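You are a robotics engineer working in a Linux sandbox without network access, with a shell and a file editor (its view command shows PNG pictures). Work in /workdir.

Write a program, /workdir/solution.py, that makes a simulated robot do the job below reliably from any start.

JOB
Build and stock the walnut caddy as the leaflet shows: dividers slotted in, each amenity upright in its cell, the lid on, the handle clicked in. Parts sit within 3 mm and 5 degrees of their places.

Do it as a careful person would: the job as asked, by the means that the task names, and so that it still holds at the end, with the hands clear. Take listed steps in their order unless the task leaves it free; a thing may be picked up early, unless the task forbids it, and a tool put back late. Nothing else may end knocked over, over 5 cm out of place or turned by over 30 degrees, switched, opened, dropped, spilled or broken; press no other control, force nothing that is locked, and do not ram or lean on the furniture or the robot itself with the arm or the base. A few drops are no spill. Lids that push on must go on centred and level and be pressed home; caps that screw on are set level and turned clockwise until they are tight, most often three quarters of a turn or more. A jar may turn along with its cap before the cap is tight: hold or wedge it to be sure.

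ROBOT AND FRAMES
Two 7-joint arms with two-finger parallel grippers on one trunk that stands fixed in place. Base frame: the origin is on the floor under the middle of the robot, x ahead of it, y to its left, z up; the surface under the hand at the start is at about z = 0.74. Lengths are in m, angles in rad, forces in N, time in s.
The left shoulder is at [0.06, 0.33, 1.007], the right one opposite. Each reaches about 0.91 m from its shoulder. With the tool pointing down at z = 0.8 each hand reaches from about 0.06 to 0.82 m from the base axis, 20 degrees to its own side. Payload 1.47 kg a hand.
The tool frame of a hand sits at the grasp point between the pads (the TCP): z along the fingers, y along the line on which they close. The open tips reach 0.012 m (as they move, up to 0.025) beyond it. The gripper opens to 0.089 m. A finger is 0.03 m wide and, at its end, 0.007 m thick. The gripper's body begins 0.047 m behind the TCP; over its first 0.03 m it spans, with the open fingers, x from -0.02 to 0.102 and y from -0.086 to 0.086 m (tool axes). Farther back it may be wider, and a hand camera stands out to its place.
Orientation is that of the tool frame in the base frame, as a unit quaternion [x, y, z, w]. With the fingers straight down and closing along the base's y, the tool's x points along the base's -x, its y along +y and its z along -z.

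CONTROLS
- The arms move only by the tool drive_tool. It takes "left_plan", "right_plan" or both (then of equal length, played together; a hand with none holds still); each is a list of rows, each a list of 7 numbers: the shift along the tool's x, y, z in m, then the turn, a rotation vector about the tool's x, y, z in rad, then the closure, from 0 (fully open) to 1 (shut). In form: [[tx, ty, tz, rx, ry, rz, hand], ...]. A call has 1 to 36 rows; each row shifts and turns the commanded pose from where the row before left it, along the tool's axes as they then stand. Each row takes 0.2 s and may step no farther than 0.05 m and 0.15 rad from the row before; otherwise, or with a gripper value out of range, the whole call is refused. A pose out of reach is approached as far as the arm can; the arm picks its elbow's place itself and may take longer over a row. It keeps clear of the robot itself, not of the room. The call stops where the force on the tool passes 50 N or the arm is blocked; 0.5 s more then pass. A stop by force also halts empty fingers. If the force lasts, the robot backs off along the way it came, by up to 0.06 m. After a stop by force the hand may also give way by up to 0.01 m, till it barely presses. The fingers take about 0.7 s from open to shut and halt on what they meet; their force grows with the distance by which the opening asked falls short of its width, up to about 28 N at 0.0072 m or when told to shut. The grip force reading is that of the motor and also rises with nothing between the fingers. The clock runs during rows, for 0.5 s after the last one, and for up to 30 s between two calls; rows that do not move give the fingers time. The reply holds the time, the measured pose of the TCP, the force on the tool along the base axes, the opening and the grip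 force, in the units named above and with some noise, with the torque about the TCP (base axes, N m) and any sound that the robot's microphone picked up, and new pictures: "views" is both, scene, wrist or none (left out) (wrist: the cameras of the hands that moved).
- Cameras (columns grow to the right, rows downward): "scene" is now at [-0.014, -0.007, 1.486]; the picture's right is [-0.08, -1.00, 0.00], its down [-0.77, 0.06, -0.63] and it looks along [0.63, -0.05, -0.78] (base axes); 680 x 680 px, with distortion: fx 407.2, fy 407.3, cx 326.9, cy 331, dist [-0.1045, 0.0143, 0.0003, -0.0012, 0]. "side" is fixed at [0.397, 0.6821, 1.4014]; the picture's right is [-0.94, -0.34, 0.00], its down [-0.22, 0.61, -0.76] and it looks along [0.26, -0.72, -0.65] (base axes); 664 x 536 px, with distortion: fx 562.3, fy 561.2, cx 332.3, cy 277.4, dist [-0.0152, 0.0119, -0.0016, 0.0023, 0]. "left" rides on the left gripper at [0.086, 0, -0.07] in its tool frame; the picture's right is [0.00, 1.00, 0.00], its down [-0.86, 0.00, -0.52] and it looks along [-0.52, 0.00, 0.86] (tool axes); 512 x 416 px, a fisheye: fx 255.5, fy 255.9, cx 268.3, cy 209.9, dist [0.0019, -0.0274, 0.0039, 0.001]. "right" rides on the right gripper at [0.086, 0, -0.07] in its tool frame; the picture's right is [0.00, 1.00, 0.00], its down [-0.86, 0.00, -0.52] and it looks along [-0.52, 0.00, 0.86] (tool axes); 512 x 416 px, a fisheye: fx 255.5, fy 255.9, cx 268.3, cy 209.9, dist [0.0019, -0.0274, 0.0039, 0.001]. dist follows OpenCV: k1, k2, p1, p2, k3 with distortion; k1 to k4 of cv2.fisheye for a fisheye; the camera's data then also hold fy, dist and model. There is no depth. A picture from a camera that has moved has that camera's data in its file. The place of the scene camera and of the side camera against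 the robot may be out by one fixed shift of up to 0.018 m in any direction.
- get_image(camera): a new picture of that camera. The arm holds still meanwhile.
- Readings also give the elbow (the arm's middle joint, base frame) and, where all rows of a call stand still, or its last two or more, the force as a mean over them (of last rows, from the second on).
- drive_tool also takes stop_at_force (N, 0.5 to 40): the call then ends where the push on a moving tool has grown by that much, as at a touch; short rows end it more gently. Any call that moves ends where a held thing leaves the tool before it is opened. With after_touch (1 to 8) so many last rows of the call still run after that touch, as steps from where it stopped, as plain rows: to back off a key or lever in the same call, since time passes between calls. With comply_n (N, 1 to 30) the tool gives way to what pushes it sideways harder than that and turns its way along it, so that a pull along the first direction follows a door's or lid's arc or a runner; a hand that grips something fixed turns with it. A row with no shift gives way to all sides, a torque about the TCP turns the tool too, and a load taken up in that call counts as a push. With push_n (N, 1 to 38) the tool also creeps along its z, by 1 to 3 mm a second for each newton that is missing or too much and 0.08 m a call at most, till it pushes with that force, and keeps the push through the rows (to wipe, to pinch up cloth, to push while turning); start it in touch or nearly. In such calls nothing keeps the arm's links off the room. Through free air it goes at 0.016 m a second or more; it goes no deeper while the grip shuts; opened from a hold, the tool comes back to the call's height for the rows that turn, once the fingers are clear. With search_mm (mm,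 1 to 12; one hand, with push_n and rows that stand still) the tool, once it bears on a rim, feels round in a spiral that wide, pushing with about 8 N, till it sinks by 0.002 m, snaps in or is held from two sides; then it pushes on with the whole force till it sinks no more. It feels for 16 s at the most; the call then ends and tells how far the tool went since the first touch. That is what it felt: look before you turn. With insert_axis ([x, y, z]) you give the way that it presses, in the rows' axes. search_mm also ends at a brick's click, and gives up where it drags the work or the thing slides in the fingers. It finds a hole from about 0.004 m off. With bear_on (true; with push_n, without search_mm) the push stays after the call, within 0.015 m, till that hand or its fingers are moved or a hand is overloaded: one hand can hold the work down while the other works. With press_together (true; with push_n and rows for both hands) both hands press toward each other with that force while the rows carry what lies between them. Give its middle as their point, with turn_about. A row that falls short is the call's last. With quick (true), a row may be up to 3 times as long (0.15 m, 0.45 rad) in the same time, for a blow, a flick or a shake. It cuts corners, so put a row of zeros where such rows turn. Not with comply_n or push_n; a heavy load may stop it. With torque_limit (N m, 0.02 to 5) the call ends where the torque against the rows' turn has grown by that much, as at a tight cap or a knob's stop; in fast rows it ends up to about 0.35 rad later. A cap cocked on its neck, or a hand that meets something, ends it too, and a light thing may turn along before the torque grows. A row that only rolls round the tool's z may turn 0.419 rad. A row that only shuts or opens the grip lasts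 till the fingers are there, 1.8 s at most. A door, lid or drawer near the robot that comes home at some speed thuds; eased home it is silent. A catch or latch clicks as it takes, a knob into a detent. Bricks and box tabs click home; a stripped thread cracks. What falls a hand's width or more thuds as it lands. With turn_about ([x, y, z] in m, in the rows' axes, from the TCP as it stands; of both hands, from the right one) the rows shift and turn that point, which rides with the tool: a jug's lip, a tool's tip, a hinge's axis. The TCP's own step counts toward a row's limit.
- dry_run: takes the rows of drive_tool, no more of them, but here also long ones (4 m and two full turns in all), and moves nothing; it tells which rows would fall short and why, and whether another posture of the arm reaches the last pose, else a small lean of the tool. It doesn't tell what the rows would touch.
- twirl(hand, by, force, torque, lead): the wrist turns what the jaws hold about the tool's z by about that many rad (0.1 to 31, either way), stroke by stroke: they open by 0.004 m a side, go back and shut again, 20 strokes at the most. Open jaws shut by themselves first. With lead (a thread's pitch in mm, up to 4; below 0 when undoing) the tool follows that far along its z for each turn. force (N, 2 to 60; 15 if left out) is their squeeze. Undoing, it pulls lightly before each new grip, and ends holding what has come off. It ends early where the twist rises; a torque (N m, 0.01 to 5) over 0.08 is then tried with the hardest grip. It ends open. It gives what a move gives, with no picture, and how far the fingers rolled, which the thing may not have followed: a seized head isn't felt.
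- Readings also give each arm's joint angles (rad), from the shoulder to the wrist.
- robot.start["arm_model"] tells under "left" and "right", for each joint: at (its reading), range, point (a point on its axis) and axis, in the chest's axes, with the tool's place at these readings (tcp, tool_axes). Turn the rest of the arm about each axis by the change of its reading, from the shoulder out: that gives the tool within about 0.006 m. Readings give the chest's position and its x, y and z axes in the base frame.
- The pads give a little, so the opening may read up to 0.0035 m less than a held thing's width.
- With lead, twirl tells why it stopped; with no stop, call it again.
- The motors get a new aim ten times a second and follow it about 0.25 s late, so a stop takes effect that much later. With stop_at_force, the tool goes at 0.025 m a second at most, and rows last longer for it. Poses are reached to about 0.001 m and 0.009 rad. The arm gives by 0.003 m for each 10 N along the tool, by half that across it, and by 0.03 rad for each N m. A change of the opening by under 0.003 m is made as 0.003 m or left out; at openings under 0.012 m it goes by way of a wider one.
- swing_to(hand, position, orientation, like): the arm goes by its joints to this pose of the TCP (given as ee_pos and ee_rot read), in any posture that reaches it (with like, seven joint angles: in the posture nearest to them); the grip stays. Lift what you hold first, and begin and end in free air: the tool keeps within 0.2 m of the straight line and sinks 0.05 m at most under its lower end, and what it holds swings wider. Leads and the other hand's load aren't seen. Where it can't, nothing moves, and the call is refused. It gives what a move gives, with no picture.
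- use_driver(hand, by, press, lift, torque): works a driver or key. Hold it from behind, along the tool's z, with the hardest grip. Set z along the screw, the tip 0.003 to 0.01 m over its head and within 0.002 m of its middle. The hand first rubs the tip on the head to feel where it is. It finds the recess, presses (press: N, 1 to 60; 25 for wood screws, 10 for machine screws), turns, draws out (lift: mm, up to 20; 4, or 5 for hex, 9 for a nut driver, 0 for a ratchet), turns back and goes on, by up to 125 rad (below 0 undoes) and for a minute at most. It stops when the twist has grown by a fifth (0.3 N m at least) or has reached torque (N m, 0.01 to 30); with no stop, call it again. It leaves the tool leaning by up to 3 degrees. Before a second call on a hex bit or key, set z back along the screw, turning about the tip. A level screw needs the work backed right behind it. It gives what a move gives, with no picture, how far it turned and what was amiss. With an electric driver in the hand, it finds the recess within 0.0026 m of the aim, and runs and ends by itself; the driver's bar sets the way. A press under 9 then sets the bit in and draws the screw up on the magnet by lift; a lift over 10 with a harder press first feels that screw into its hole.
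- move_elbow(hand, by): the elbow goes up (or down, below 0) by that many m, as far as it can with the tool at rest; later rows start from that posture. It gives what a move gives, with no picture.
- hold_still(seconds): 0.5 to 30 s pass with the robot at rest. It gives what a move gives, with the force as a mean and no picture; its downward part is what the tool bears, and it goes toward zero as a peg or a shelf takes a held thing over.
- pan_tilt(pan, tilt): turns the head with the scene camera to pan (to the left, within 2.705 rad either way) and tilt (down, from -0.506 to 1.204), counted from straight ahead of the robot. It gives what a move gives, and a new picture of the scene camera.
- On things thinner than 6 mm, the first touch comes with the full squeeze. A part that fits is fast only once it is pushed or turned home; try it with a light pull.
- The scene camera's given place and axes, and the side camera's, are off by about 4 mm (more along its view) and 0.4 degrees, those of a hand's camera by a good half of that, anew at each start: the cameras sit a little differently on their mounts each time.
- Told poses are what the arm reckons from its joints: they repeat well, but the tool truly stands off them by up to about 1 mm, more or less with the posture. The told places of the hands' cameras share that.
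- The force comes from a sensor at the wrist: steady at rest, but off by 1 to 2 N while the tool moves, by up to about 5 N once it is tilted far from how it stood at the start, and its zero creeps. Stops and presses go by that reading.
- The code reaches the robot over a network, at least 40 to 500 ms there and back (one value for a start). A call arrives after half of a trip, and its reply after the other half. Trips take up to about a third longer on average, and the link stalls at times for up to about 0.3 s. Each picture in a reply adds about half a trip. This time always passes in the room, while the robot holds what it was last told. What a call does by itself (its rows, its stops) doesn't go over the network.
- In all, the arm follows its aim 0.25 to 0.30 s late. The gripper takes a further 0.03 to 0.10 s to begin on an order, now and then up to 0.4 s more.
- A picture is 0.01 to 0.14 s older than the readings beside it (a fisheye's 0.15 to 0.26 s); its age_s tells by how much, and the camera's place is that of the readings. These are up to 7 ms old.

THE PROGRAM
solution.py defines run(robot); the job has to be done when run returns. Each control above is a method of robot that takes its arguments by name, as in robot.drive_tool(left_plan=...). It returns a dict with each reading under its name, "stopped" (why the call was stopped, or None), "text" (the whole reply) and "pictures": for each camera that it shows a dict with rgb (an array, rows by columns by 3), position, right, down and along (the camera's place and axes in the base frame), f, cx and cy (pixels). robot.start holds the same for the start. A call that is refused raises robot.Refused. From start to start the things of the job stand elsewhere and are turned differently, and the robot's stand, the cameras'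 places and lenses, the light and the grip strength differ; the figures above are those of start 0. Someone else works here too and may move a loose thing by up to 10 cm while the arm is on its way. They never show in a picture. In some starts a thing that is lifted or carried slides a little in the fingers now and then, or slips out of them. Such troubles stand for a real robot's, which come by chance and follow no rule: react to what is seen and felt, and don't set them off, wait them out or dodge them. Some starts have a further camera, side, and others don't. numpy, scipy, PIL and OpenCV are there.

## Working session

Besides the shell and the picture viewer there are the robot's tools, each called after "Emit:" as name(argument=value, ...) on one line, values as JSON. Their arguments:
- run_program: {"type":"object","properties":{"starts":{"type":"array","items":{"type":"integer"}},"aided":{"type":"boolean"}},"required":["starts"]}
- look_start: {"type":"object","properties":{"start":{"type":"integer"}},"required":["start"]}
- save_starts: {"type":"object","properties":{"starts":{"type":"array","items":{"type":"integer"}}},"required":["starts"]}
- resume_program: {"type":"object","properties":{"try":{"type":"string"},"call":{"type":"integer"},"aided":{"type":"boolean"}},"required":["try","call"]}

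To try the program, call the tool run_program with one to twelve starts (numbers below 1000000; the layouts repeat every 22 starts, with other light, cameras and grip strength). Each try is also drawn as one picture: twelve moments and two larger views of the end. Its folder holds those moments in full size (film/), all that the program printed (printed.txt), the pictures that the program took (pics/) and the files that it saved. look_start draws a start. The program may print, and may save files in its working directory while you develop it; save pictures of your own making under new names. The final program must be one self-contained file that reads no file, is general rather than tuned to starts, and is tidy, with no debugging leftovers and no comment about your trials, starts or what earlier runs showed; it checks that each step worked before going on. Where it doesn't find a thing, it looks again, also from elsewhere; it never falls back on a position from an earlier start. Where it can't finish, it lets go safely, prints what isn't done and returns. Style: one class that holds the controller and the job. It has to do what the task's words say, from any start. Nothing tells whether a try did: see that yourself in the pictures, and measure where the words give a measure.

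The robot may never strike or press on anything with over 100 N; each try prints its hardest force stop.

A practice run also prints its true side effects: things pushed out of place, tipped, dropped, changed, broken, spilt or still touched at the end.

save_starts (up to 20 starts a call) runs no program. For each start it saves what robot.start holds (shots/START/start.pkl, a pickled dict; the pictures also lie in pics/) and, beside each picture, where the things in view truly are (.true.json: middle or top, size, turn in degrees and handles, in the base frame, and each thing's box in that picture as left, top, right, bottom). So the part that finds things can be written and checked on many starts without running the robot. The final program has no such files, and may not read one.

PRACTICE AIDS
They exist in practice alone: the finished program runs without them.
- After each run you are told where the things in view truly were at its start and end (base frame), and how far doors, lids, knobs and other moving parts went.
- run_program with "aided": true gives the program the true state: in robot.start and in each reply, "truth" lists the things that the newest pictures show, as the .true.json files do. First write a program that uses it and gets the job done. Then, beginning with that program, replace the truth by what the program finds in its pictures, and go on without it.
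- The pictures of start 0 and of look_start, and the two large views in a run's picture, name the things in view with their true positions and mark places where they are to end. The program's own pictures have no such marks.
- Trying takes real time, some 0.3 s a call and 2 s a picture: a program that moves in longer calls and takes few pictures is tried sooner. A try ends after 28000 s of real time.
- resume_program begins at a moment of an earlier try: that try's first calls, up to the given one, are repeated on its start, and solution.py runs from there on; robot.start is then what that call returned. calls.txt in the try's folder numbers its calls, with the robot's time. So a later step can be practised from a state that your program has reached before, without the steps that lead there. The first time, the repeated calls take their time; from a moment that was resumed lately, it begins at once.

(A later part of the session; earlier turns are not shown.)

```bash
cd /workdir && ls && wc -l src/*.py && cat build.sh && cat m4.py && cat devwrap.py
```

```text
__pycache__
base.py
build.sh
cam.py
col.py
dev.py
devwrap.py
e1.py
ed.py
ev.py
fin.py
k.py
lg.sh
lgf.sh
m1.py
m2.py
m3.py
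m4.py
m5.py
m6.py
m7.py
mkcol.sh
mont.py
pics
plantest.py
runs
samples.py
shots
solution.py
src
src_v5
start0
t.py
t2.py
tr.py
train.py
v
   15 src/00_head.py
   26 src/03_const.py
   51 src/05_colours.py
  222 src/10_math.py
  332 src/20_shapes.py
  368 src/30_vision.py
  220 src/50_class.py
  294 src/55_look.py
   91 src/60_plan.py
  242 src/65_carry.py
   86 src/70_job.py
 1947 total
#!/bin/sh
# build.sh main.py [try call]
cd /workdir
cat src/[0-8]*.py devwrap.py $1 > solution.py
if [ -n "$2" ]; then echo "RESUME=('$2',$3)" >> solution.py; fi
python -m py_compile solution.py && echo built
def main(j):
    if not RESUME:
        views=j.get_bearings()
        log('tray',desc(j.tray.pose),j.mount)
        j.take_stock(views)
        j.mark('stock')
    j.build()
    for h in HANDS: j.park(h)
    print('done',[t.tries for t in j.steps])


# ======================= development harness
import pickle, time, traceback, os
np.set_printoptions(precision=4, suppress=True, linewidth=220)
def desc(T):
    if T is None: return 'None'
    z=T[:3,2]; return '[%.4f %.4f %.4f] tilt %.1f az %.0f yaw %.1f'%(*T[:3,3],np.degrees(np.arccos(np.clip(abs(z[2]),-1,1))),np.degrees(heading(z)),np.degrees(heading(T[:3,0])))+(' DOWN' if z[2]<-0.05 else '')
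def pd(p):
    f=lambda e:'(sl%.0f w%.1f r%.1f)'%(np.degrees(np.arccos(-e.tool[2,2])),e.winding,e.room*1000)
    return '%s %s>%s c%.1f g%.0f'%(p.hand[0],f(p.source),f(p.target),p.cost,(p.gap-p.hold.width)*1000)
LOG=open('log.txt','w')
def log(*a):
    print(*a,file=LOG); LOG.flush()
def say(*a):
    print(*a); log(*a)
class Tap:
    def __init__(s,robot,n=0):
        s.r=robot; s.start=robot.start; s.Refused=robot.Refused; s.n=n; s.job=None; s.truth={}; s.verbose=True
    def err(s,h,r,k):
        if k!='drive_tool': return ''
        T=pose(r[h+'_ee_pos'],Rotation.from_quat(r[h+'_ee_rot']).as_matrix()); a=s.job.aim[h]
        return 'e[%.1f %.1f %.1f|%.0f %.0f %.0f]'%(*(T-a)[:3,3]*1000,*turn_between(a,T)*1000)
    def __getattr__(s,k):
        f=getattr(s.r,k)
        def call(**kw):
            try: r=f(**kw)
            except s.Refused as e:
                log('  REFUSED',k,e); raise
            s.n+=1
            for t in (r.get('truth') or {}).get('things',[]) if isinstance(r.get('truth'),dict) else (r.get('truth') or []): s.truth[t['name']]=t
            extra=[l for l in r['text'].split('\n') if l and not l.startswith(('clock','left_','right_','chest','head','left joints','right joints','stops so far'))]
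            h=kw.get('hand') or kw.get('camera') or ('left' if 'left_plan' in kw else 'right')
            if k!='get_image' and (s.verbose or r['stopped'] or extra):
                log('  #%d t%.0f %s %s'%(s.n,r['clock'],k[:5],h[0]),r[h+'_ee_pos'],s.err(h,r,k),'F',r[h+'_ft_force'],'T',[round(x,2) for x in r[h+'_ft_torque']],'gap',r[h+'_finger_gap'],r[h+'_finger_force'],r['stopped'] or '',' | '.join(extra)[:330],r[h+'_joint angles'] if r['stopped'] or 'reach' in r['text'] else '')
            return r
        return call
class Dev(CaddyBuilder):
    def look(self,hand):
        v=CaddyBuilder.look(self,hand); v.n=self.robot.n
        self.metas[v.n]=dict(hand=hand,tool=v.tool,gap=v.gap,things=[(t.pose,t.hand,t.grip,t.sure,t.done) for t in self.things],truth=self.reading.get('truth'))
        return v
    def state(self):
        return {k:v for k,v in vars(self).items() if k not in('robot','metas') and not callable(v)}
    def mark(self,tag):
        log('== mark %s call %d t%.0f cpu %.0f'%(tag,self.robot.n,self.reading['clock'],time.process_time()))
        st=self.state(); st['reading']={k:v for k,v in self.reading.items() if k!='pictures'}
        pickle.dump(st,open('state_%03d.pkl'%self.robot.n,'wb'))
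RESUME=None

def run(robot):
    job=Dev.__new__(Dev); job.metas={}
    if RESUME:
        st=pickle.load(open('/workdir/runs/%s/state_%03d.pkl'%RESUME,'rb'))
        job.__init__(Record(start=st['reading'])); job.robot=Tap(robot,RESUME[1]); job.reading.update(robot.start)
        for k,v in st.items():
            if k in vars(job) and k not in ('reading','things','tray','dividers','amenities','jar','lid','handle','steps','leaflet'): setattr(job,k,v)
        for a,b in zip(job.things,st['things']):
            a.sure=b.pose is not None
            for k in vars(a):
                if k not in ('name','shape','place') and hasattr(b,k): setattr(a,k,getattr(b,k))
    else: job.__init__(Tap(robot))
    job.robot.job=job
    try: main(job)
    except RuntimeError as e: say('GAVE UP',e)
    except Exception: traceback.print_exc(file=__import__('sys').stdout)
    log('== end',job.robot.n,job.reading['clock'],time.process_time())
    pickle.dump(dict(metas=job.metas,state=job.state()),open('metas.pkl','wb'))
```

```bash
cd /workdir && cat src/00_head.py src/03_const.py src/10_math.py
```

```text
"""Builds and stocks the walnut amenity caddy with two arms and their hand cameras."""

import heapq
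from functools import lru_cache
from itertools import product
from types import SimpleNamespace as Record

import cv2
import numpy as np
from scipy import ndimage
from scipy.spatial.transform import Rotation

MM = 0.001
DEG = np.pi / 180
HANDS = ("left", "right")
OPEN = 0.0888
SNUG = 0.007
TABLE_HEIGHT = 0.74
PERCH_HEIGHT = 1.03
MAT = 0.012
FLOOR = 0.010
RIM = 0.040
PITCH = 0.052
LID_SEAT = 0.037
HANDLE_SEAT = 0.0135
CARTON_SQUEEZE = 0.0035

# The leaflet's plan: rows from the back to the front, each from the left to the right.
ROWS = (
    (("mouth rinse", "blue"), ("hair balm", "yellow"), ("bath foam", "pink"), ("hand cream", "white")),
    (("sewing kit", "red"), ("shoe sponge", "black"), ("cotton buds", "green"), ("shaving foam", "orange")),
    (("face scrub", "teal"), ("body butter", "purple"), ("foot soak", "grey"), ("cream jar", "cream")),
)
PALE = ("black", "cream", "grey", "white")

# Least merit of a pose: found by a search, found by the last search, and only checked.
FOUND = 0.8
LIKELY = 0.62
CONFIRMED = 0.5

TRIES = 12

# ---------------------------------------------------------------- poses

X, Y, Z = np.eye(3)


def unit(v):
    return v / (np.linalg.norm(v, axis=-1, keepdims=True) + 1e-12)


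def turn(vector):
    return cv2.Rodrigues(np.asarray(vector, float))[0]


def turn_between(start, end):
    """Rotation vector, in base axes, from one pose's orientation to another's."""
    return Rotation.from_matrix(end[:3, :3] @ start[:3, :3].T).as_rotvec()


def pose(position=(0, 0, 0), rotation=np.eye(3)):
    matrix = np.eye(4)
    matrix[:3, :3], matrix[:3, 3] = rotation, position
    return matrix


def invert(frame):
    return np.linalg.inv(frame)


def apply(frame, points):
    return np.asarray(points, float) @ frame[:3, :3].T + frame[:3, 3]


def shifted(frame, offset):
    return pose(frame[:3, 3] + offset, frame[:3, :3])


def at_height(frame, height):
    return shifted(frame, Z * (height - frame[2, 3]))


def turned(frame, vector, pivot):
    rotation = turn(vector)
    return pose(pivot + rotation @ (frame[:3, 3] - pivot), rotation @ frame[:3, :3])


def heading(vector):
    return np.arctan2(vector[1], vector[0])


def tool(position, yaw=0.0, lean=0.0):
    """Tool pointing down, its camera behind it, then leant ahead and yawed."""
    return pose(position, turn(Z * yaw) @ turn(-Y * lean) @ np.diag([-1.0, 1.0, -1.0]))


def aimed(point, yaw, lean, distance):
    """A tool pose whose camera sees a point from this far, below the fingers in the picture."""
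    frame = tool(point, yaw, lean)
    return shifted(frame, -frame[:3, :3] @ (np.array([0.086, 0, -0.07]) + distance * np.array([-0.39, 0, 0.92])))


def between(start, end, step, angle):
    """Poses on the straight way from start (left out) to end."""
    offset, vector = end[:3, 3] - start[:3, 3], turn_between(start, end)
    count = int(max(np.linalg.norm(offset) / step, np.linalg.norm(vector) / angle)) + 1
    return [pose(start[:3, 3] + offset * k / count, turn(vector * k / count) @ start[:3, :3])
            for k in range(1, count + 1)]


def along(poses, step, angle):
    return [p for a, b in zip(poses, poses[1:]) for p in between(a, b, step, angle)]


def lattice(*axes):
    return np.stack(np.meshgrid(*axes, indexing="ij"), -1).reshape(-1, len(axes))


def spread(half, step):
    count = int(round(half / step))
    return np.arange(-count, count + 1) * step


# ---------------------------------------------------------------- arm kinematics

def make_arm(model, chest):
    axes = unit(np.array(model["axis"], float))
    skew = np.cross(np.eye(3)[None], axes[:, None])
    tcp = pose(model["tcp"], Rotation.from_matrix(np.array(model["tool_axes"]).T).as_matrix())
    low, high = np.array(model["range"]).T
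    return Record(zero=np.array(model["at"]), points=np.array(model["point"]), axes=axes,
                  skew=skew, tcp=tcp, chest=chest, low=low, high=high)


def forward(arm, joints):
    """Tool poses, joint places and joint axes for a batch of postures."""
    frame = np.tile(arm.chest, (len(joints), 1, 1))
    link = np.tile(np.eye(4), (len(joints), 1, 1))
    points, axes = [], []
    for angle, point, axis, skew in zip((joints - arm.zero).T, arm.points, arm.axes, arm.skew):
        points.append(frame[:, :3, :3] @ point + frame[:, :3, 3])
        axes.append(frame[:, :3, :3] @ axis)
        angle = angle[:, None, None]
        link[:, :3, :3] = np.eye(3) + np.sin(angle) * skew + (1 - np.cos(angle)) * (skew @ skew)
        link[:, :3, 3] = point - link[:, :3, :3] @ point
        frame = frame @ link
    return frame @ arm.tcp, np.stack(points, 1), np.stack(axes, 1)


def inverse(arm, joints, goal, rounds, locked=()):
    """Least joint motion toward a tool pose. Gives the postures and what they miss by."""
    for k in range(rounds + 1):
        frame, points, axes = forward(arm, joints)
        twist = Rotation.from_matrix(goal[:3, :3] @ frame[:, :3, :3].transpose(0, 2, 1))
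        error = np.hstack([goal[:3, 3] - frame[:, :3, 3], 0.3 * twist.as_rotvec()])
        miss = np.linalg.norm(error, axis=1)
        if k == rounds or miss.max() < 3e-4:
            return joints, miss
        rates = np.concatenate([np.cross(axes, frame[:, None, :3, 3] - points), 0.3 * axes], 2)
        rates[:, list(locked)] = 0
        normal = rates.transpose(0, 2, 1) @ rates + 1e-4 * np.eye(6)
        step = (rates @ np.linalg.solve(normal, error[..., None]))[..., 0]
        joints = joints + step / np.maximum(1, np.abs(step).max(1, keepdims=True) / 0.4)


def shoulder(arm):
    return apply(arm.chest, arm.points[0])


def side_of(arm):
    return np.sign(shoulder(arm)[1])


def overreach(arm, goal):
    """By how much the wrist would have to be farther out than the straight arm allows."""
    offset = goal[:3, 3] - 0.247 * goal[:3, 2] - shoulder(arm)
    axial = offset @ goal[:3, 2]
    return np.hypot(axial, np.sqrt(max(0.0, offset @ offset - axial ** 2)) - 0.076) - 0.646


def perch(arm, goal):
    """A pose like this one, high up and drawn back and in, where the arm is free to swing."""
    offset = (goal[:3, 3] - shoulder(arm)) * [1, 1, 0]
    span = np.clip(np.linalg.norm(offset), 0.38, 0.54)
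    top = at_height(pose(shoulder(arm) + unit(offset) * span, goal[:3, :3]), PERCH_HEIGHT)
    wrist = apply(top, -0.29 * Z)[1]
    return shifted(top, Y * (np.clip(wrist, -0.49, 0.49) - wrist))


def azimuth(arm, point):
    return heading(point - shoulder(arm))


def winding(arm, goal):
    """How far the wrist is rolled from the end of its range at a tool pose, from 0 to a full turn."""
    yaw = heading(goal[:3, 1]) - np.pi / 2
    return side_of(arm) * (yaw - azimuth(arm, goal[:3, 3] - 0.247 * goal[:3, 2])) % (2 * np.pi)


def postures(arm, goal):
    """Postures with the elbow up that reach a tool pose."""
    swivel = -side_of(arm) * azimuth(arm, goal[:3, 3] - 0.247 * goal[:3, 2])
    seeds = np.array([[swivel - 0.8 * twist, 0.3, twist, 1.7, -0.3 * twist, bend, roll]
                      for twist in (-0.6, -0.2, 0.2, 0.6, 1.0) for bend in (1.0, -0.3) for roll in (-2, 0, 2)])
    joints, miss = inverse(arm, seeds, goal, 20, locked=[2])
    joints = (joints[miss < MM] + np.pi) % (2 * np.pi) - np.pi
    return joints[np.unique(np.round(joints / 0.2), axis=0, return_index=True)[1]]


def link_room(arm, joints):
    """How far elbow and hand keep from the table, the walls and the robot, in units of 0.2 m."""
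    frame, points, _ = forward(arm, joints)
    elbow, wrist = points[:, 3], points[:, 5]
    hand = np.stack([wrist, points[:, 6], frame[:, :3, 3]], 1)
    return 5 * np.min([wrist[:, 2] - TABLE_HEIGHT - 0.13, wrist[:, 0] - 0.08, elbow[:, 2] - 1.0,
                       0.56 - np.abs(elbow[:, 1]), side_of(arm) * elbow[:, 1] - 0.05,
                       np.linalg.norm((hand - shoulder(arm))[..., :2], axis=2).min(1) - 0.21], 0)


def ease(arm, joints, path):
    """How far each posture keeps from all limits while it follows a path; below 0, it can't."""
    low = np.maximum(arm.low + 0.12, [-1.7, -0.9, -1.4, 0.55, -2.6, -1.2, -4])
    high = np.minimum(arm.high - 0.12, [2.2, 1.7, 1.7, 2.85, 2.6, 2.5, 4])
    spare = np.full(len(joints), 0.6)
    for goal in along(path, 0.05, 0.2):
        before = joints
        joints, miss = inverse(arm, joints, goal, 4)
        spare = np.min([spare, (joints - low).min(1), (high - joints).min(1), 500 * (1.5 * MM - miss),
                        1.0 - np.abs(joints - before).max(1), link_room(arm, joints)], 0)
        if spare.max() < 0:
            break
    return spare


def overhead(arm, x, y, height=PERCH_HEIGHT):
    """A tool pose that points down here, facing ahead as nearly as the wrist's roll allows."""
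    side = side_of(arm)
    return tool((x, y, height), side * max(0.0, side * azimuth(arm, np.array([x, y, 0])) + 0.45))


def backed(goal, height):
    """A tool pose drawn back from a hold: upward, but along the pads where these are tilted."""
    return shifted(goal, unit(Z - goal[2, 1] * goal[:3, 1]) * height)


def hover(arm, goal):
    """A pose over this one from which the camera has a good view, as far as the arm reaches."""
    poses = [backed(goal, height) for height in (0.06, 0.05, 0.04, 0.03)]
    return next((p for p in poses if overreach(arm, p) < -0.01), poses[-1])


def make_end(arm, shape, hold, frame, cost):
    """One end of a transfer with what it costs the arm, or None where the arm can't be there."""
    goal = frame @ hold.tool
    slant, roll = np.arccos(np.clip(-goal[2, 2], -1, 1)), abs(goal[2, 1]) * (0.2 if is_long(shape) else 1)
    if slant > 58 * DEG or roll > (0.55 if shape.kind == "carton" else 0.3):
        return None
    spare, wound = -overreach(arm, backed(goal, 0.03)), winding(arm, goal)
    if spare < 5 * MM or abs(wound - np.pi) > np.pi - 0.3:
        return None
    cost += (0.8 * slant + 0.8 * slant ** 2 + 3 * roll + 0.03 * wound
             + max(0.0, 1 - spare / 0.03) + max(0.0, abs(wound - np.pi) - 2.5))
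    return Record(frame=frame, tool=goal, cost=cost, winding=wound, room=None)
```

```bash
cd /workdir && cat src/20_shapes.py
```

```text
# ---------------------------------------------------------------- solids (made in mm, kept in m)

def box(centre, half, colour="table"):
    return Record(frame=pose(np.array(centre) * MM), half=np.array(half) * MM,
                  round=False, colour=colour)


def rod(start, end, radius, colour="table"):
    start, end = np.array(start) * MM, np.array(end) * MM
    axis = unit(end - start)
    side = unit(np.cross(Y if abs(axis[1]) < 0.9 else X, axis))
    frame = pose((start + end) / 2, np.column_stack([side, np.cross(axis, side), axis]))
    half = np.array([radius * MM, radius * MM, np.linalg.norm(end - start) / 2])
    return Record(frame=frame, half=half, round=True, colour=colour)


def drum(radius, low, high, colour):
    return rod((0, 0, low), (0, 0, high), radius, colour)


def placed(solids, frame):
    return [Record(**{**vars(solid), "frame": frame @ solid.frame}) for solid in solids]


def line(start, end, step=3.0):
    """Points along a straight edge, each followed by the edge's direction."""
    start, end = np.array(start, float), np.array(end, float)
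    count = max(6, int(np.linalg.norm(end - start) / step))
    points = start + (np.arange(count)[:, None] + 0.5) / count * (end - start)
    return np.hstack([points * MM, np.tile(unit(end - start), (count, 1))])


def ring(radius, height, centre=(0, 0)):
    angle = np.linspace(0, 2 * np.pi, int(2.5 * radius) + 8, endpoint=False)
    out = np.column_stack([np.cos(angle), np.sin(angle), 0 * angle])
    return np.hstack([(out * radius + [*centre, height]) * MM, np.cross(Z, out)])


def rectangle(a, b, height, step=3.0):
    corners = [(a, b, height), (-a, b, height), (-a, -b, height), (a, -b, height)]
    return np.vstack([line(corners[k - 1], corners[k], step) for k in range(4)])


def block_edges(a, b, height):
    uprights = [line((x, y, 0), (x, y, height)) for x in (-a, a) for y in (-b, b)]
    return [rectangle(a, b, 0), rectangle(a, b, height), *uprights]


def surface(solid, step):
    """Points spread over a solid's surface."""
    counts = np.ceil(2 * solid.half / step).astype(int) + 1
    cube = lattice(*(np.linspace(-1, 1, n) for n in counts))
    cube = cube[np.abs(cube).max(1) > 0.999]
    if solid.round:
        cube[:, :2] = unit(cube[:, :2]) * np.abs(cube[:, :2]).max(1, keepdims=True)
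    return apply(solid.frame, cube * solid.half)


def make_hold(width, height, lean=0, depth=0, shift=0, roll=0, cost=0.0, rough=False):
    """The tool in a shape's frame, closing along its y, with the tips this deep past a point.

    In a rough hold the tips feel for the ground, and the thing may turn between them.
    """
    point = np.array([shift, 0, height]) * MM
    frame = turned(tool(point, 0, lean * DEG), X * roll * DEG, point)
    frame = shifted(frame, frame[:3, 2] * (depth * MM - fingertip(width * MM)))
    return Record(width=width * MM, tool=frame, cost=cost, rough=rough)


def top_holds(width, height):
    return [make_hold(width, height, lean) for lean in (0, 10, -10, 20, -20, 30, -30)]


def side_holds(width, high, middle, low):
    """Holds for a thing that lies or is upside down: to stand it up, to move it or to lay it down."""
    holds = [make_hold(width, 11, lean, cost=0.5) for lean in (160, 180, 200)]
    for height, leans in ((high, (35, 45, 55, 70)), (middle, (90, 110, 130)), (low, (110, 125, 135, 145))):
        for lean, side in product(leans, (-1, 1)):
            slant = abs(90 - lean) * DEG
            depth = min(11, (13.5 - 15 * np.sin(slant)) / np.cos(slant))
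            holds.append(make_hold(width, height, side * lean, depth, cost=0.5))
    return holds


def squeeze_holds(shape, frame):
    """Holds straight from above on a divider that has fallen over, as deep as its lower edge or nearly."""
    roll = np.arctan2(frame[2, 1], frame[2, 2])
    sine, cosine = abs(np.sin(roll)), abs(np.cos(roll))
    holds = []
    for lean, shift, side in product((0, 12, -12, 25, -25), spread(0.75, 0.25) * shape.half[0] / MM, (-1, 1)):
        bottom = (15 * cosine + 2 * sine - 15 * np.sin(abs(lean) * DEG)) / np.cos(lean * DEG)
        for short in (-5, 1, 2.5, 2.5 + 12 * cosine ** 2):
            holds.append(make_hold(30 * sine + 4 * cosine, 15, lean, bottom - short, shift, side * roll / DEG,
                                   cost=abs(shift) / 80 + abs(lean) / 25 + short / 5, rough=True))
    return holds


def relay_holds(width, height, shift, depths):
    """Holds on a long thing that lies flat, which leave its middle free for the other hand."""
    return [make_hold(width, height, 0, depth, along * shift, roll, cost=-depth / 5, rough=True)
            for depth in depths for along in (-1, 1) for roll in (-90, 90)]


def make_marks(points, normals, level):
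    """Points that show detail on one half of a shape only, and the contrast that tells them from plain."""
    return Record(points=points * MM, normals=np.broadcast_to(normals, points.shape), level=level)


def print_marks(height):
    points = lattice(spread(11, 1), spread(11, 1), [height])
    return make_marks(points[np.hypot(points[:, 0], points[:, 1]) < 11], Z, 0.0095)


def make_shape(kind, solids, edges, holds=(), symmetry=24, tilts=(0,), marks=None, relays=(), core=None):
    """tilts: at which it may come to rest; core: the point that a search goes by."""
    cloud = np.vstack([surface(solid, 5 * MM) for solid in solids])
    low, high = cloud.min(0), cloud.max(0)
    middle = (high + low) / 2
    return Record(kind=kind, solids=solids, edges=np.vstack(edges), cloud=cloud, holds=holds, symmetry=symmetry,
                  tilts=tilts, marks=marks, relays=relays, half=(high - low) / 2, middle=middle,
                  core=middle if core is None else core)


def bottle_shape(colour):
    solids = [drum(17, 0, 11, colour), drum(17, 11, 47, "label"), drum(17, 47, 63, colour),
              drum(14, 63, 70, colour), drum(10.7, 70, 92, colour)]
    edges = [ring(16, 0), ring(17, 11), ring(17, 47), ring(10.3, 92)]
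    return make_shape("bottle", solids, edges, top_holds(21.4, 77) + side_holds(34, 46, 33, 14), 24, (0, 90, 180))


def carton_shape(colour):
    return make_shape("carton", [box((0, 0, 33), (18, 18, 33), colour)], block_edges(18, 18, 66),
                      top_holds(36, 55) + side_holds(36, 42, 33, 22), 4, (0, 90, 180), print_marks(66))


def pot_shape(colour):
    solids = [drum(17.7, 0, 34, colour), drum(19, 34, 46, colour)]
    return make_shape("pot", solids, [ring(17.2, 0), ring(18.7, 46)],
                      top_holds(38, 35) + side_holds(38, 27, 32, 17), 24, (0, 90, 180), print_marks(46))


def jar_shape(colour):
    mouth = make_marks(np.vstack([ring(radius, 44)[:, :3] / MM for radius in (14, 15)]), Z, 0.015)
    return make_shape("jar", [drum(19, 0, 44, colour)], [ring(18.7, 0), ring(18.8, 44), ring(16, 44)],
                      top_holds(38, 34) + side_holds(38, 24, 22, 18), 24, (0, 90, 180), mouth)


def lid_shape():
    solids = [drum(15, 0, 5, "wood"), drum(18.5, 5, 12, "wood"), drum(6.8, 12, 27, "wood")]
    holds = [make_hold(15, 14 + 15 * np.sin(abs(lean) * DEG), lean) for lean in (0, 10, -10, 20, -20)]
    holds += [make_hold(37, 8.5, side * lean, 4, cost=1.0) for lean in (75, 90, 105, 130, 155) for side in (-1, 1)]
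    return make_shape("lid", solids, [ring(18.3, 5), ring(18.3, 12), ring(6.6, 27)], holds, 24, (0, 55, 128, 180))


def divider_shape(length, slots, slot_height):
    solids = [box((0, 0, 15), (length / 2, 2, 15), "wood")]
    holds = [make_hold(4, 13, lean, shift=shift, cost=abs(shift) / 30)
             for lean in (0, 15, -15, 28, -28, 38, -38) for shift in (0, 26, -26)]
    points = lattice(np.add.outer(slots, spread(4, 1)).ravel(), (-2, 2), slot_height + spread(3, 1))
    return make_shape("divider", solids, block_edges(length / 2, 2, 30), holds, 2, (0, 45, 90, 135),
                      make_marks(points, unit(points * Y), 0.02), relay_holds(30, 15, 50, (8, 1, -0.5)))


def handle_shape():
    solids = []
    for side in (-1, 1):
        bends = [(side * (98.5 + 20 * np.cos(a)), 0, 116 + 20 * np.sin(a))
                 for a in np.linspace(0, np.pi / 2, 4)]
        points = [(side * 118.5, 0, 0), *bends, (side * 50, 0, 136)]
        solids += [rod(a, b, 3.5, "brass") for a, b in zip(points, points[1:])]
    solids.append(rod((-50, 0, 136), (50, 0, 136), 9, "walnut"))
    ends = [line((x, -3, 145), (x, 3, 145)) for x in (-50, 50)]
    holds = [make_hold(18, 136, lean, 16, roll=roll)
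             for lean in (0, 15, -15) for roll in (0, 12, -12, 22, -22, 32, -32)]
    return make_shape("handle", solids, ends, holds, 2, (0, 30, -30, 55, -55, 75, -75, 88, -88),
                      relays=relay_holds(18, 136, 44, (14, 7, 5)), core=Z * 0.136)


def tray_shape():
    solids = [box((0, 0, 5), (85, 111, 5), "walnut")]
    edges = [rectangle(85, 111, 40), rectangle(76, 102, 40)]
    for side in (-1, 1):
        solids += [box((side * 80.5, 0, 25), (4.5, 111, 15), "walnut"),
                   box((0, side * 106.5, 25), (76, 4.5, 15), "walnut"),
                   rod((0, side * 118.5, 4), (0, side * 118.5, 40), 7.5, "brass")]
    return make_shape("tray", solids, edges)


def leaflet_shape():
    """A card that leans back over its foot, from the middle of its fold."""
    lean = pose(rotation=turn(Y * 27 * DEG))
    solids = placed([box((0, 0, 152), (3, 211.5, 152), "paper")], lean) + [box((75, 0, 1), (75, 210, 1), "paper")]
    corners = apply(lean, [(0, -210, 0), (0, -210, 304), (0, 210, 304), (0, 210, 0)])
    return make_shape("leaflet", solids, [line(corners[k - 1], corners[k], 6) for k in range(4)])


def alike(shape, frame):
    """The poses that a shape's symmetry makes the same as this one."""
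    if shape.symmetry > 4:
        level = heading(frame[2, :3]) if abs(frame[2, 2]) < 0.99 else 0
        frame = frame @ pose(rotation=turn(Z * level))
    return [frame @ pose(rotation=turn(Z * 2 * np.pi * k / shape.symmetry)) for k in range(shape.symmetry)]


def misfit(shape, frame, goal):
    """How far a shape's middle is from where it would be at a goal, and by what angle it is off."""
    offset = np.linalg.norm(apply(frame, shape.middle) - apply(goal, shape.middle))
    if shape.symmetry > 4:
        return offset, np.arccos(np.clip(frame[:3, 2] @ goal[:3, 2], -1, 1))
    return offset, min(np.linalg.norm(turn_between(frame, twin)) for twin in alike(shape, goal))


def is_long(shape):
    return shape.symmetry == 2


def tilt_of(frame):
    return np.arccos(np.clip(frame[2, 2], -1, 1))


def upended(shape, frame):
    return frame @ turned(np.eye(4), X * np.pi, shape.middle)


def resting(shape, tilt, yaw, slope=0.0):
    """The pose of a shape that rests on a level top with its core over the origin. Long ones tilt sideways."""
    rotation = turn(Z * yaw) @ turn(Y * slope) @ turn((X if is_long(shape) else Y) * tilt)
    return pose(-(rotation @ shape.core) * [1, 1, 0] - Z * (shape.cloud @ rotation[2]).min(), rotation)


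def resting_poses(shape, tilt, yaw):
    """The ways in which a shape can rest at a tilt in degrees that look different."""
    if is_long(shape):
        return [resting(shape, tilt * DEG, yaw, slope * DEG) for slope in (0, -10, 10)]
    if tilt % 180:
        yaws = np.arange(0, 180 if shape.marks else 360, 22.5)
    else:
        yaws = np.arange(0, 90, 18) if shape.kind == "carton" else [0]
    return [resting(shape, tilt * DEG, yaw * DEG) for yaw in yaws]


def section(shape, tilt):
    """At what height a level slice best shows a shape that rests at this tilt, and half the size of the cut."""
    if not is_long(shape):
        return 0.002 if shape.kind == "lid" else 0.016, shape.half[:2]
    frame = resting(shape, tilt * DEG, 0)
    near = shape.cloud[np.linalg.norm((shape.cloud - shape.core)[:, 1:], axis=1) < 0.016]
    return apply(frame, shape.core)[2], np.abs(apply(frame, near)[:, :2]).max(0)


def fingertip(gap):
    """How far the fingertips reach beyond the TCP at this opening."""
    return np.sqrt(0.055 ** 2 - (gap / 2 - 0.009) ** 2) - 0.030


@lru_cache(maxsize=None)
def gripper(gap_mm):
    """The gripper's solids in the tool frame, and points on them with the room each one needs."""
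    tip, inner = fingertip(gap_mm * MM) / MM, gap_mm / 2
    parts = [(box((0, 0, -53), (25, 52, 8)), 4), (box((0, 0, -106), (37, 52, 45)), 6),
             (box((68, 0, -77), (38, 18, 15)), 6), (box((-42, 0, -94), (13, 15, 19)), 6),
             (rod((0, 0, -290), (0, 0, -150), 46), 10)]
    for side in (-1, 1):
        for top, bottom, wide, thick, room in ((40, 0, 30, 7.3, 0), (9, 4, 18, 10.5, 0), (40, 9, 18, 13.3, 0),
                                               (50, 40, 30, 24, 2), (60, 50, 30, 36, 3), (80, 60, 30, 47, 4)):
            centre = (0, side * (inner + thick / 2), tip - (top + bottom) / 2)
            parts.append((box(centre, (wide / 2, thick / 2, (top - bottom) / 2)), room))
    clouds = [surface(solid, (4 + 1.5 * room) * MM) for solid, room in parts]
    rooms = [np.full(len(cloud), room * MM) for cloud, (_, room) in zip(clouds, parts)]
    return Record(solids=[solid for solid, _ in parts], cloud=np.vstack(clouds),
                  room=np.concatenate(rooms))


def distance(points, solid):
    local = np.abs((points - solid.frame[:3, 3]) @ solid.frame[:3, :3])
    if solid.round:
        local[:, 0], local[:, 1] = np.hypot(local[:, 0], local[:, 1]), 0
    over = local - solid.half
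    return np.linalg.norm(np.maximum(over, 0), axis=1) + np.minimum(over.max(1), 0)


def clearance(points, solids, room=0.0, enough=0.03):
    """Least distance from points to solids; more than enough is not told apart."""
    room = np.broadcast_to(room, len(points))
    low, high = points.min(0), points.max(0)
    least = enough
    for solid in solids:
        reach = np.abs(solid.frame[:3, :3]) @ solid.half + max(least, 0) + 0.01
        centre = solid.frame[:3, 3]
        if (centre + reach > low).all() and (centre - reach < high).all():
            near = np.flatnonzero(points[:, 2] < centre[2] + reach[2])
            near = near[(np.abs(points[near] - centre) < reach).all(1)]
            if len(near):
                least = min(least, (distance(points[near], solid) - room[near]).min())
    return least


def cast(eye, rays, solids, grow=0.0):
    """Distance along each ray to the first solid that it meets, and that solid's index."""
    depth, which = np.full(len(rays), np.inf), np.full(len(rays), -1)
    for index, solid in enumerate(solids):
        half, offset = solid.half + grow, solid.frame[:3, 3] - eye
        spare = offset @ offset - half @ half
        near = np.flatnonzero(rays @ offset > (np.sqrt(spare) if spare > 0 else -9))
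        if not len(near):
            continue
        origin, way = -offset @ solid.frame[:3, :3], rays[near] @ solid.frame[:3, :3] + 1e-9
        middle, span = -origin / way, half / np.abs(way)
        if solid.round:
            flat = way[:, 0] ** 2 + way[:, 1] ** 2
            closest = -(way[:, :2] @ origin[:2]) / flat
            chord = closest ** 2 - (origin[:2] @ origin[:2] - half[0] ** 2) / flat
            middle[:, :2] = closest[:, None]
            span[:, :2] = (np.sign(chord) * np.sqrt(np.abs(chord)))[:, None]
        enter, leave = (middle - span).max(1), (middle + span).min(1)
        hit = (enter < leave) & (enter > 0) & (enter < depth[near])
        depth[near[hit]], which[near[hit]] = enter[hit], index
    return depth, which


def workbench():
    """Table, mat and walls, about the place where the tray stands at first."""
    return ([box((12, 0, -62), (400, 900, 50)), box((52, -22, -30), (162, 339, 30))],
            [box((462, 0, 400), (50, 900, 600)), box((0, -800, 400), (900, 50, 600))])


def holder(shape):
    """What a divider or the handle stands in at first."""
    reach, half = (118.5, (11, 4, 17.5)) if shape.kind == "handle" else (shape.half[0] / MM - 22, (6, 4, 4.5))
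    return [box((x, y, half[2]), half, "wood") for x in (-reach, reach) for y in (-6.5, 6.5)]
```

```bash
cd /workdir && cat src/50_class.py src/60_plan.py
```

```text
def other_hand(hand):
    return HANDS[hand == "left"]


class CaddyBuilder:
    """The controller of both arms and the job."""

    def __init__(self, robot):
        self.robot = robot
        self.reading = dict(robot.start)
        axes = Rotation.from_matrix(np.array(robot.start["chest axes"]).T).as_matrix()
        chest = pose(robot.start["chest position"], axes)
        self.arms = {hand: make_arm(robot.start["arm_model"][hand], chest) for hand in HANDS}
        self.aim = {hand: self.tool_pose(hand) for hand in HANDS}
        self.asked_gap = dict.fromkeys(HANDS, OPEN)
        self.mount = {hand: np.zeros(6) for hand in HANDS}
        self.table_colour = {}
        self.parked = set()
        self.snaps = 0
        self.station = None
        self.tops = [box((570, 0, TABLE_HEIGHT / MM - 50), (400, 900, 50))]
        self.fixtures = []

        self.tray = self.make_thing("tray", tray_shape())
        long, short = divider_shape(209, (-52, 0, 52), 24), divider_shape(157, (-26, 26), 6)
        self.dividers = [self.make_thing("long divider", long, (x * PITCH, 0, FLOOR), 90) for x in (-0.5, 0.5)]
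        self.dividers += [self.make_thing("short divider", short, (0, y * PITCH, FLOOR)) for y in (-1, 0, 1)]
        shapes = [bottle_shape] * 4 + [carton_shape] * 4 + [pot_shape] * 3 + [jar_shape]
        self.amenities = []
        for (row, column), shape in zip(product(range(3), range(4)), shapes):
            name, colour = ROWS[row][column]
            cell = ((1 - row) * PITCH, (1.5 - column) * PITCH, FLOOR)
            self.amenities.append(self.make_thing(name, shape(colour), cell))
        self.jar = self.amenities[-1]
        self.lid = self.make_thing("lid", lid_shape(), self.jar.place[:3, 3] + Z * LID_SEAT)
        self.handle = self.make_thing("handle", handle_shape(), (0, 0, HANDLE_SEAT), 90)
        self.leaflet = self.make_thing("leaflet", leaflet_shape())
        self.steps = [*self.dividers, *self.amenities[:8], self.jar, *self.amenities[8:11], self.lid, self.handle]
        self.things = [self.tray, self.leaflet, *self.steps]

    @staticmethod
    def make_thing(name, shape, position=(0, 0, 0), yaw=0):
        """place: where it belongs on the tray; pose: where it was last; sure: that it is still there."""
        return Record(name=name, shape=shape, place=pose(position, turn(Z * yaw * DEG)), pose=None, sure=False,
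                      hand=None, grip=None, width=None, done=False, tries=0)

    def lose(self, thing):
        """Gives up a thing's pose. It stays an obstacle, set down where it was, until it is found."""
        if thing.hand:
            thing.pose = at_height(thing.pose, min(thing.pose[2, 3], self.station[2, 3] + RIM))
        thing.sure, thing.hand, thing.done = False, None, False

    def solids(self, hand, without=None, doubtful=True):
        """Everything known that is in this hand's way, but for one thing and what it holds."""
        other = other_hand(hand)
        found = self.tops + self.fixtures
        for thing in self.things:
            if thing is not without and thing.pose is not None and thing.hand != hand and (thing.sure or doubtful):
                found += placed(thing.shape.solids, thing.pose)
        if self.load(other):
            links = forward(self.arms[other], self.joints(other))[1][0] / MM
            found += placed(gripper(round(self.gap(other) / MM)).solids, self.tool_pose(other))
            found += [rod(links[3], links[5], 90), rod(links[5], links[6], 90)]
        return found

    # ------------------------------------------------------------ moving

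    def tool_pose(self, hand):
        rotation = Rotation.from_quat(self.reading[hand + "_ee_rot"]).as_matrix()
        return pose(self.reading[hand + "_ee_pos"], rotation)

    def joints(self, hand):
        return np.array([self.reading[hand + "_joint angles"]])

    def gap(self, hand):
        return self.reading[hand + "_finger_gap"]

    def force(self, hand):
        return np.array(self.reading[hand + "_ft_force"])

    def torque(self, hand):
        return np.array(self.reading[hand + "_ft_torque"])

    def load(self, hand):
        return next((thing for thing in self.things if thing.hand == hand), None)

    def holds(self, hand):
        return self.gap(hand) > self.asked_gap[hand] + 1.5 * MM

    def play(self, hand, rows, **options):
        """Runs rows of a shift and a turn each. Tells whether they ran to their end."""
        closure = float(np.clip(1 - self.asked_gap[hand] / OPEN, 0, 1))
        rows = [[*map(float, row), closure] for row in rows]
        self.parked.discard(hand)
        load = self.load(hand)
        for first in range(0, len(rows), 36):
            reply = self.robot.drive_tool(**{hand + "_plan": rows[first:first + 36]}, **options)
            self.reading.update(reply)
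            self.snaps += "snap" in reply["text"]
            if load:
                load.pose = self.tool_pose(hand) @ load.grip
                if "left the tool" in (reply["stopped"] or "") or not self.holds(hand):
                    self.lose(load)
            if reply["stopped"] or "out of reach" in reply["text"] or (load and not load.hand):
                self.aim[hand] = self.tool_pose(hand)
                return False
        return True

    def drive(self, hand, path, step=0.04, angle=0.13, **options):
        """Takes the tool along straight ways through these poses and lets it come to rest."""
        poses = [self.aim[hand], *along([self.aim[hand], *path], step, angle)]
        moves = [invert(a) @ b for a, b in zip(poses, poses[1:])]
        rows = [[*move[:3, 3], *Rotation.from_matrix(move[:3, :3]).as_rotvec()] for move in moves]
        self.aim[hand] = path[-1]
        return self.play(hand, rows + [[0] * 6] * 2, **options)

    def feel_to(self, hand, goal, force, step=5 * MM):
        """Moves straight to a pose, ending at a touch. Tells whether it met nothing."""
        return self.drive(hand, [goal], step=step, angle=0.03, stop_at_force=force)

    def set_gap(self, hand, gap):
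        if abs(gap - self.asked_gap[hand]) > 0.5 * MM:
            self.asked_gap[hand] = gap
            self.play(hand, [[0] * 6] * 3)

    def swing(self, hand, goal, posture):
        try:
            self.reading.update(self.robot.swing_to(
                hand=hand, position=goal[:3, 3].tolist(), like=posture.tolist(),
                orientation=Rotation.from_matrix(goal[:3, :3]).as_quat().tolist()))
        except self.robot.Refused:
            return False
        self.parked.discard(hand)
        arrived = not self.reading["stopped"] and np.linalg.norm((self.tool_pose(hand) - goal)[:3, 3]) < 3 * MM
        self.aim[hand] = goal if arrived else self.tool_pose(hand)
        return arrived

    # ------------------------------------------------------------ planning ways

    @staticmethod
    def room(poses, gap, solids, load=None):
        """Least clearance of the gripper, and of points that ride with it, over some poses."""
        parts = gripper(round(gap / MM))
        cloud, room = parts.cloud, parts.room
        if load is not None:
            cloud, room = np.vstack([cloud, load]), np.concatenate([room, np.zeros(len(load))])
        return clearance(np.vstack([apply(p, cloud) for p in poses]), solids, np.tile(room, len(poses)))

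    def route(self, start, goal, gap, solids, load=None):
        """The lowest way from one tool pose to another that passes clear of everything."""
        for height in np.arange(min(start[2, 3], goal[2, 3]), PERCH_HEIGHT + 0.05, 0.012):
            ends = [at_height(end, max(height, end[2, 3])) for end in (start, goal)]
            if all(self.room([end], gap, solids, load) > 0.012 for end in ends) and \
                    self.room(along(ends, 0.02, 0.15), gap, solids, load) > 0.012:
                return [start, *ends, goal]
        return None

    def entry(self, hand, path, gap):
        """A way from a perch to the start of a path, and postures there that can follow both."""
        arm = self.arms[hand]
        if max(overreach(arm, p) for p in path) > 0:
            return None
        top = perch(arm, path[0])
        joints = postures(arm, top)
        if not len(joints) or ease(arm, joints, [top, *path]).max() < 0 \
                or self.room([top], OPEN, self.solids(hand)) < 0.027:
            return None
        way = self.route(top, path[0], gap, self.solids(hand))
        if way is None:
            return None
        spare = ease(arm, joints, way + path[1:])
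        order = np.argsort(0.04 * np.abs(joints - self.joints(hand)).sum(1) - spare)
        return Record(way=way, postures=joints[order[spare[order] > 0]]) if spare.max() > 0 else None

    def rise(self, hand):
        """Takes the hand up to a perch."""
        for _ in range(3):
            here = self.aim[hand]
            top = perch(self.arms[hand], here)
            if here[2, 3] > PERCH_HEIGHT - 0.035 and here[0, 3] < 0.63:
                return
            way = self.route(here, top, self.gap(hand), self.solids(hand)) or [at_height(here, PERCH_HEIGHT), top]
            self.drive(hand, way)

    def swing_is_clear(self, hand, posture):
        arm, joints = self.arms[hand], np.linspace(self.joints(hand)[0], posture, 25)
        links = link_room(arm, joints)
        return (links.min() >= min(0, links[0] - 0.05)
                and self.room(forward(arm, joints)[0], self.gap(hand), self.solids(hand)) > 0.025)

    def enter(self, hand, path, gap):
        """Brings the empty hand to the start of a path, in a posture that can follow all of it."""
        arm = self.arms[hand]
        if not self.load(other_hand(hand)):
            self.park(other_hand(hand))
        way = self.route(self.aim[hand], path[0], max(gap, self.gap(hand)), self.solids(hand))
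        if way is None or ease(arm, self.joints(hand), way + path[1:])[0] < 0.15:
            entry = self.entry(hand, path, gap)
            if entry is None:
                return False
            self.rise(hand)
            way = entry.way
            if not any(self.swing_is_clear(hand, p) and self.swing(hand, way[0], p) for p in entry.postures):
                return False
        self.asked_gap[hand] = gap
        return self.drive(hand, way[1:])

    def park(self, hand):
        if hand not in self.parked:
            arm = self.arms[hand]
            goal = overhead(arm, 0.40, 0.42 * side_of(arm))
            self.rise(hand)
            joints = postures(arm, goal)
            merit = ease(arm, joints, [goal, goal]) - 0.04 * np.abs(joints - self.joints(hand)).sum(1)
            for posture in joints[np.argsort(-merit)]:
                if self.swing_is_clear(hand, posture) and self.swing(hand, goal, posture):
                    break
            self.parked.add(hand)

    # ------------------------------------------------------------ planning transfers

    def options(self, thing, hands, holds, sources, targets):
        """Every hand, hold and pair of poses by which a thing might go, each with a first cost."""
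        found = []
        for hand, hold in product(hands, holds):
            starts = [make_end(self.arms[hand], thing.shape, hold, *pair) for pair in sources]
            ends = [make_end(self.arms[hand], thing.shape, hold, *pair) for pair in targets if any(starts)]
            for source, target in product(filter(None, starts), filter(None, ends)):
                cost = hold.cost + source.cost + target.cost + 0.15 * abs(source.winding - target.winding)
                if abs(source.winding - target.winding) < 2.9:
                    found.append(Record(thing=thing, hand=hand, hold=hold, source=source, target=target, cost=cost))
        return found

    def plan(self, thing, goals, purpose, holds=None, hands=HANDS):
        """The easiest transfer of a thing to one of these poses, or None.

        Its purpose is "home", "aside" or "relay", the last to hand the thing to the other hand.
        """
        shape, solids = thing.shape, self.solids(hands[0], without=thing)
        margin = np.interp(thing.tries, [4, 8], [0.8, -1.5]) * MM
        sources = [(frame, 0.0) for frame in alike(shape, thing.pose)]
        if shape.kind == "divider" and not holds:
            sources += [(frame @ pose(rotation=turn(X * a * DEG)), 1.0) for frame, _ in sources for a in (-4, 4)]
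        targets = [(frame, 0.0) for goal in goals for frame in alike(shape, goal)]
        options = self.options(thing, hands, holds or shape.holds, sources, targets)
        queue = [(option.cost, k, False, option) for k, option in enumerate(options)]
        heapq.heapify(queue)
        tries = 0
        while queue and tries < 25:
            cost, k, measured, option = heapq.heappop(queue)
            ends = (option.source, option.target)
            if measured:
                tries += 1
                if self.complete(thing, option, solids):
                    option.purpose = purpose
                    return option
            elif all(self.room_at(end, option.hold.width + SNUG, solids) > margin for end in ends):
                cost += sum(2 * np.exp(-end.room / (2.5 * MM)) for end in ends)
                heapq.heappush(queue, (cost, k, True, option))
        return None

    def room_at(self, end, gap, solids):
        """Clearance of the gripper on its way down to a hold."""
        if end.room is None:
            end.room = self.room([backed(end.tool, h) for h in (0, 0.02, 0.045)], gap, solids)
        return end.room

    def complete(self, thing, option, solids):
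        """Adds the whole path and the opening to an option. Tells whether the arm can follow it."""
        arm, width = self.arms[option.hand], option.hold.width
        start, end = option.source.tool, option.target.tool
        way = self.route(start, end, width, solids, apply(invert(option.hold.tool), thing.shape.cloud))
        if way is None:
            return False
        descent = [backed(start, h) for h in (0, 0.02, 0.045)]
        option.gap = next((width + extra for extra in (0.022, 0.014)
                           if self.room(descent, width + extra, solids) > min(5 * MM, option.source.room)),
                          width + SNUG)
        option.path = [hover(arm, start), *way, hover(arm, end)]
        return self.entry(option.hand, option.path, option.gap) is not None

    def free_poses(self, thing, tilt):
        """Poses at this tilt at clear places in front of the mat, those that suit both arms first."""
        shape, solids = thing.shape, self.solids("left", without=thing)[1:]
        yaws = (90,) if is_long(shape) else range(90, 271, 30) if tilt % 180 else (0, 30, 60)[:12 // shape.symmetry]
        frames = [resting(shape, tilt * DEG, yaw * DEG) for yaw in yaws or (0,)]
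        spots = lattice(np.arange(0.32, 0.44, 0.03), spread(0.3, 0.05), [self.station[2, 3] - MAT])
        rooms = np.array([clearance(apply(frames[0], shape.cloud[::5]) + spot, solids, enough=0.08) for spot in spots])
        order = np.argsort(np.abs(spots[:, 1]) + np.abs(spots[:, 0] - 0.38) - 6 * rooms)
        return [shifted(frame, spots[k]) for k in order[:3] for frame in frames if rooms[k] > 0.03]

    def plan_detour(self, thing):
        """A transfer to a clear place from where the thing is easier to take: as nearly upright as can be."""
        tilts, holds = thing.shape.tilts, None
        if thing.shape.kind == "divider":
            tilts = [np.clip(tilt_of(thing.pose) / DEG, 0, 155)]
            holds = squeeze_holds(thing.shape, thing.pose)
        return next(filter(None, (self.plan(thing, self.free_poses(thing, tilt), "aside", holds) for tilt in tilts)),
                    None)

    def plan_relay(self, thing):
        """A transfer of a long thing that lies flat to where the other hand can take it by its top."""
        for hand in sorted(HANDS, key=lambda h: np.linalg.norm(thing.pose[:3, 3] - shoulder(self.arms[h]))):
            side = side_of(self.arms[hand])
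            meeting = pose((0.45, 0, 0.96), turn(X * side * 45 * DEG)) @ pose(-thing.shape.core)
            plan = self.plan(thing, [meeting], "relay", thing.shape.relays, [hand])
            if plan:
                return plan
        return None
```

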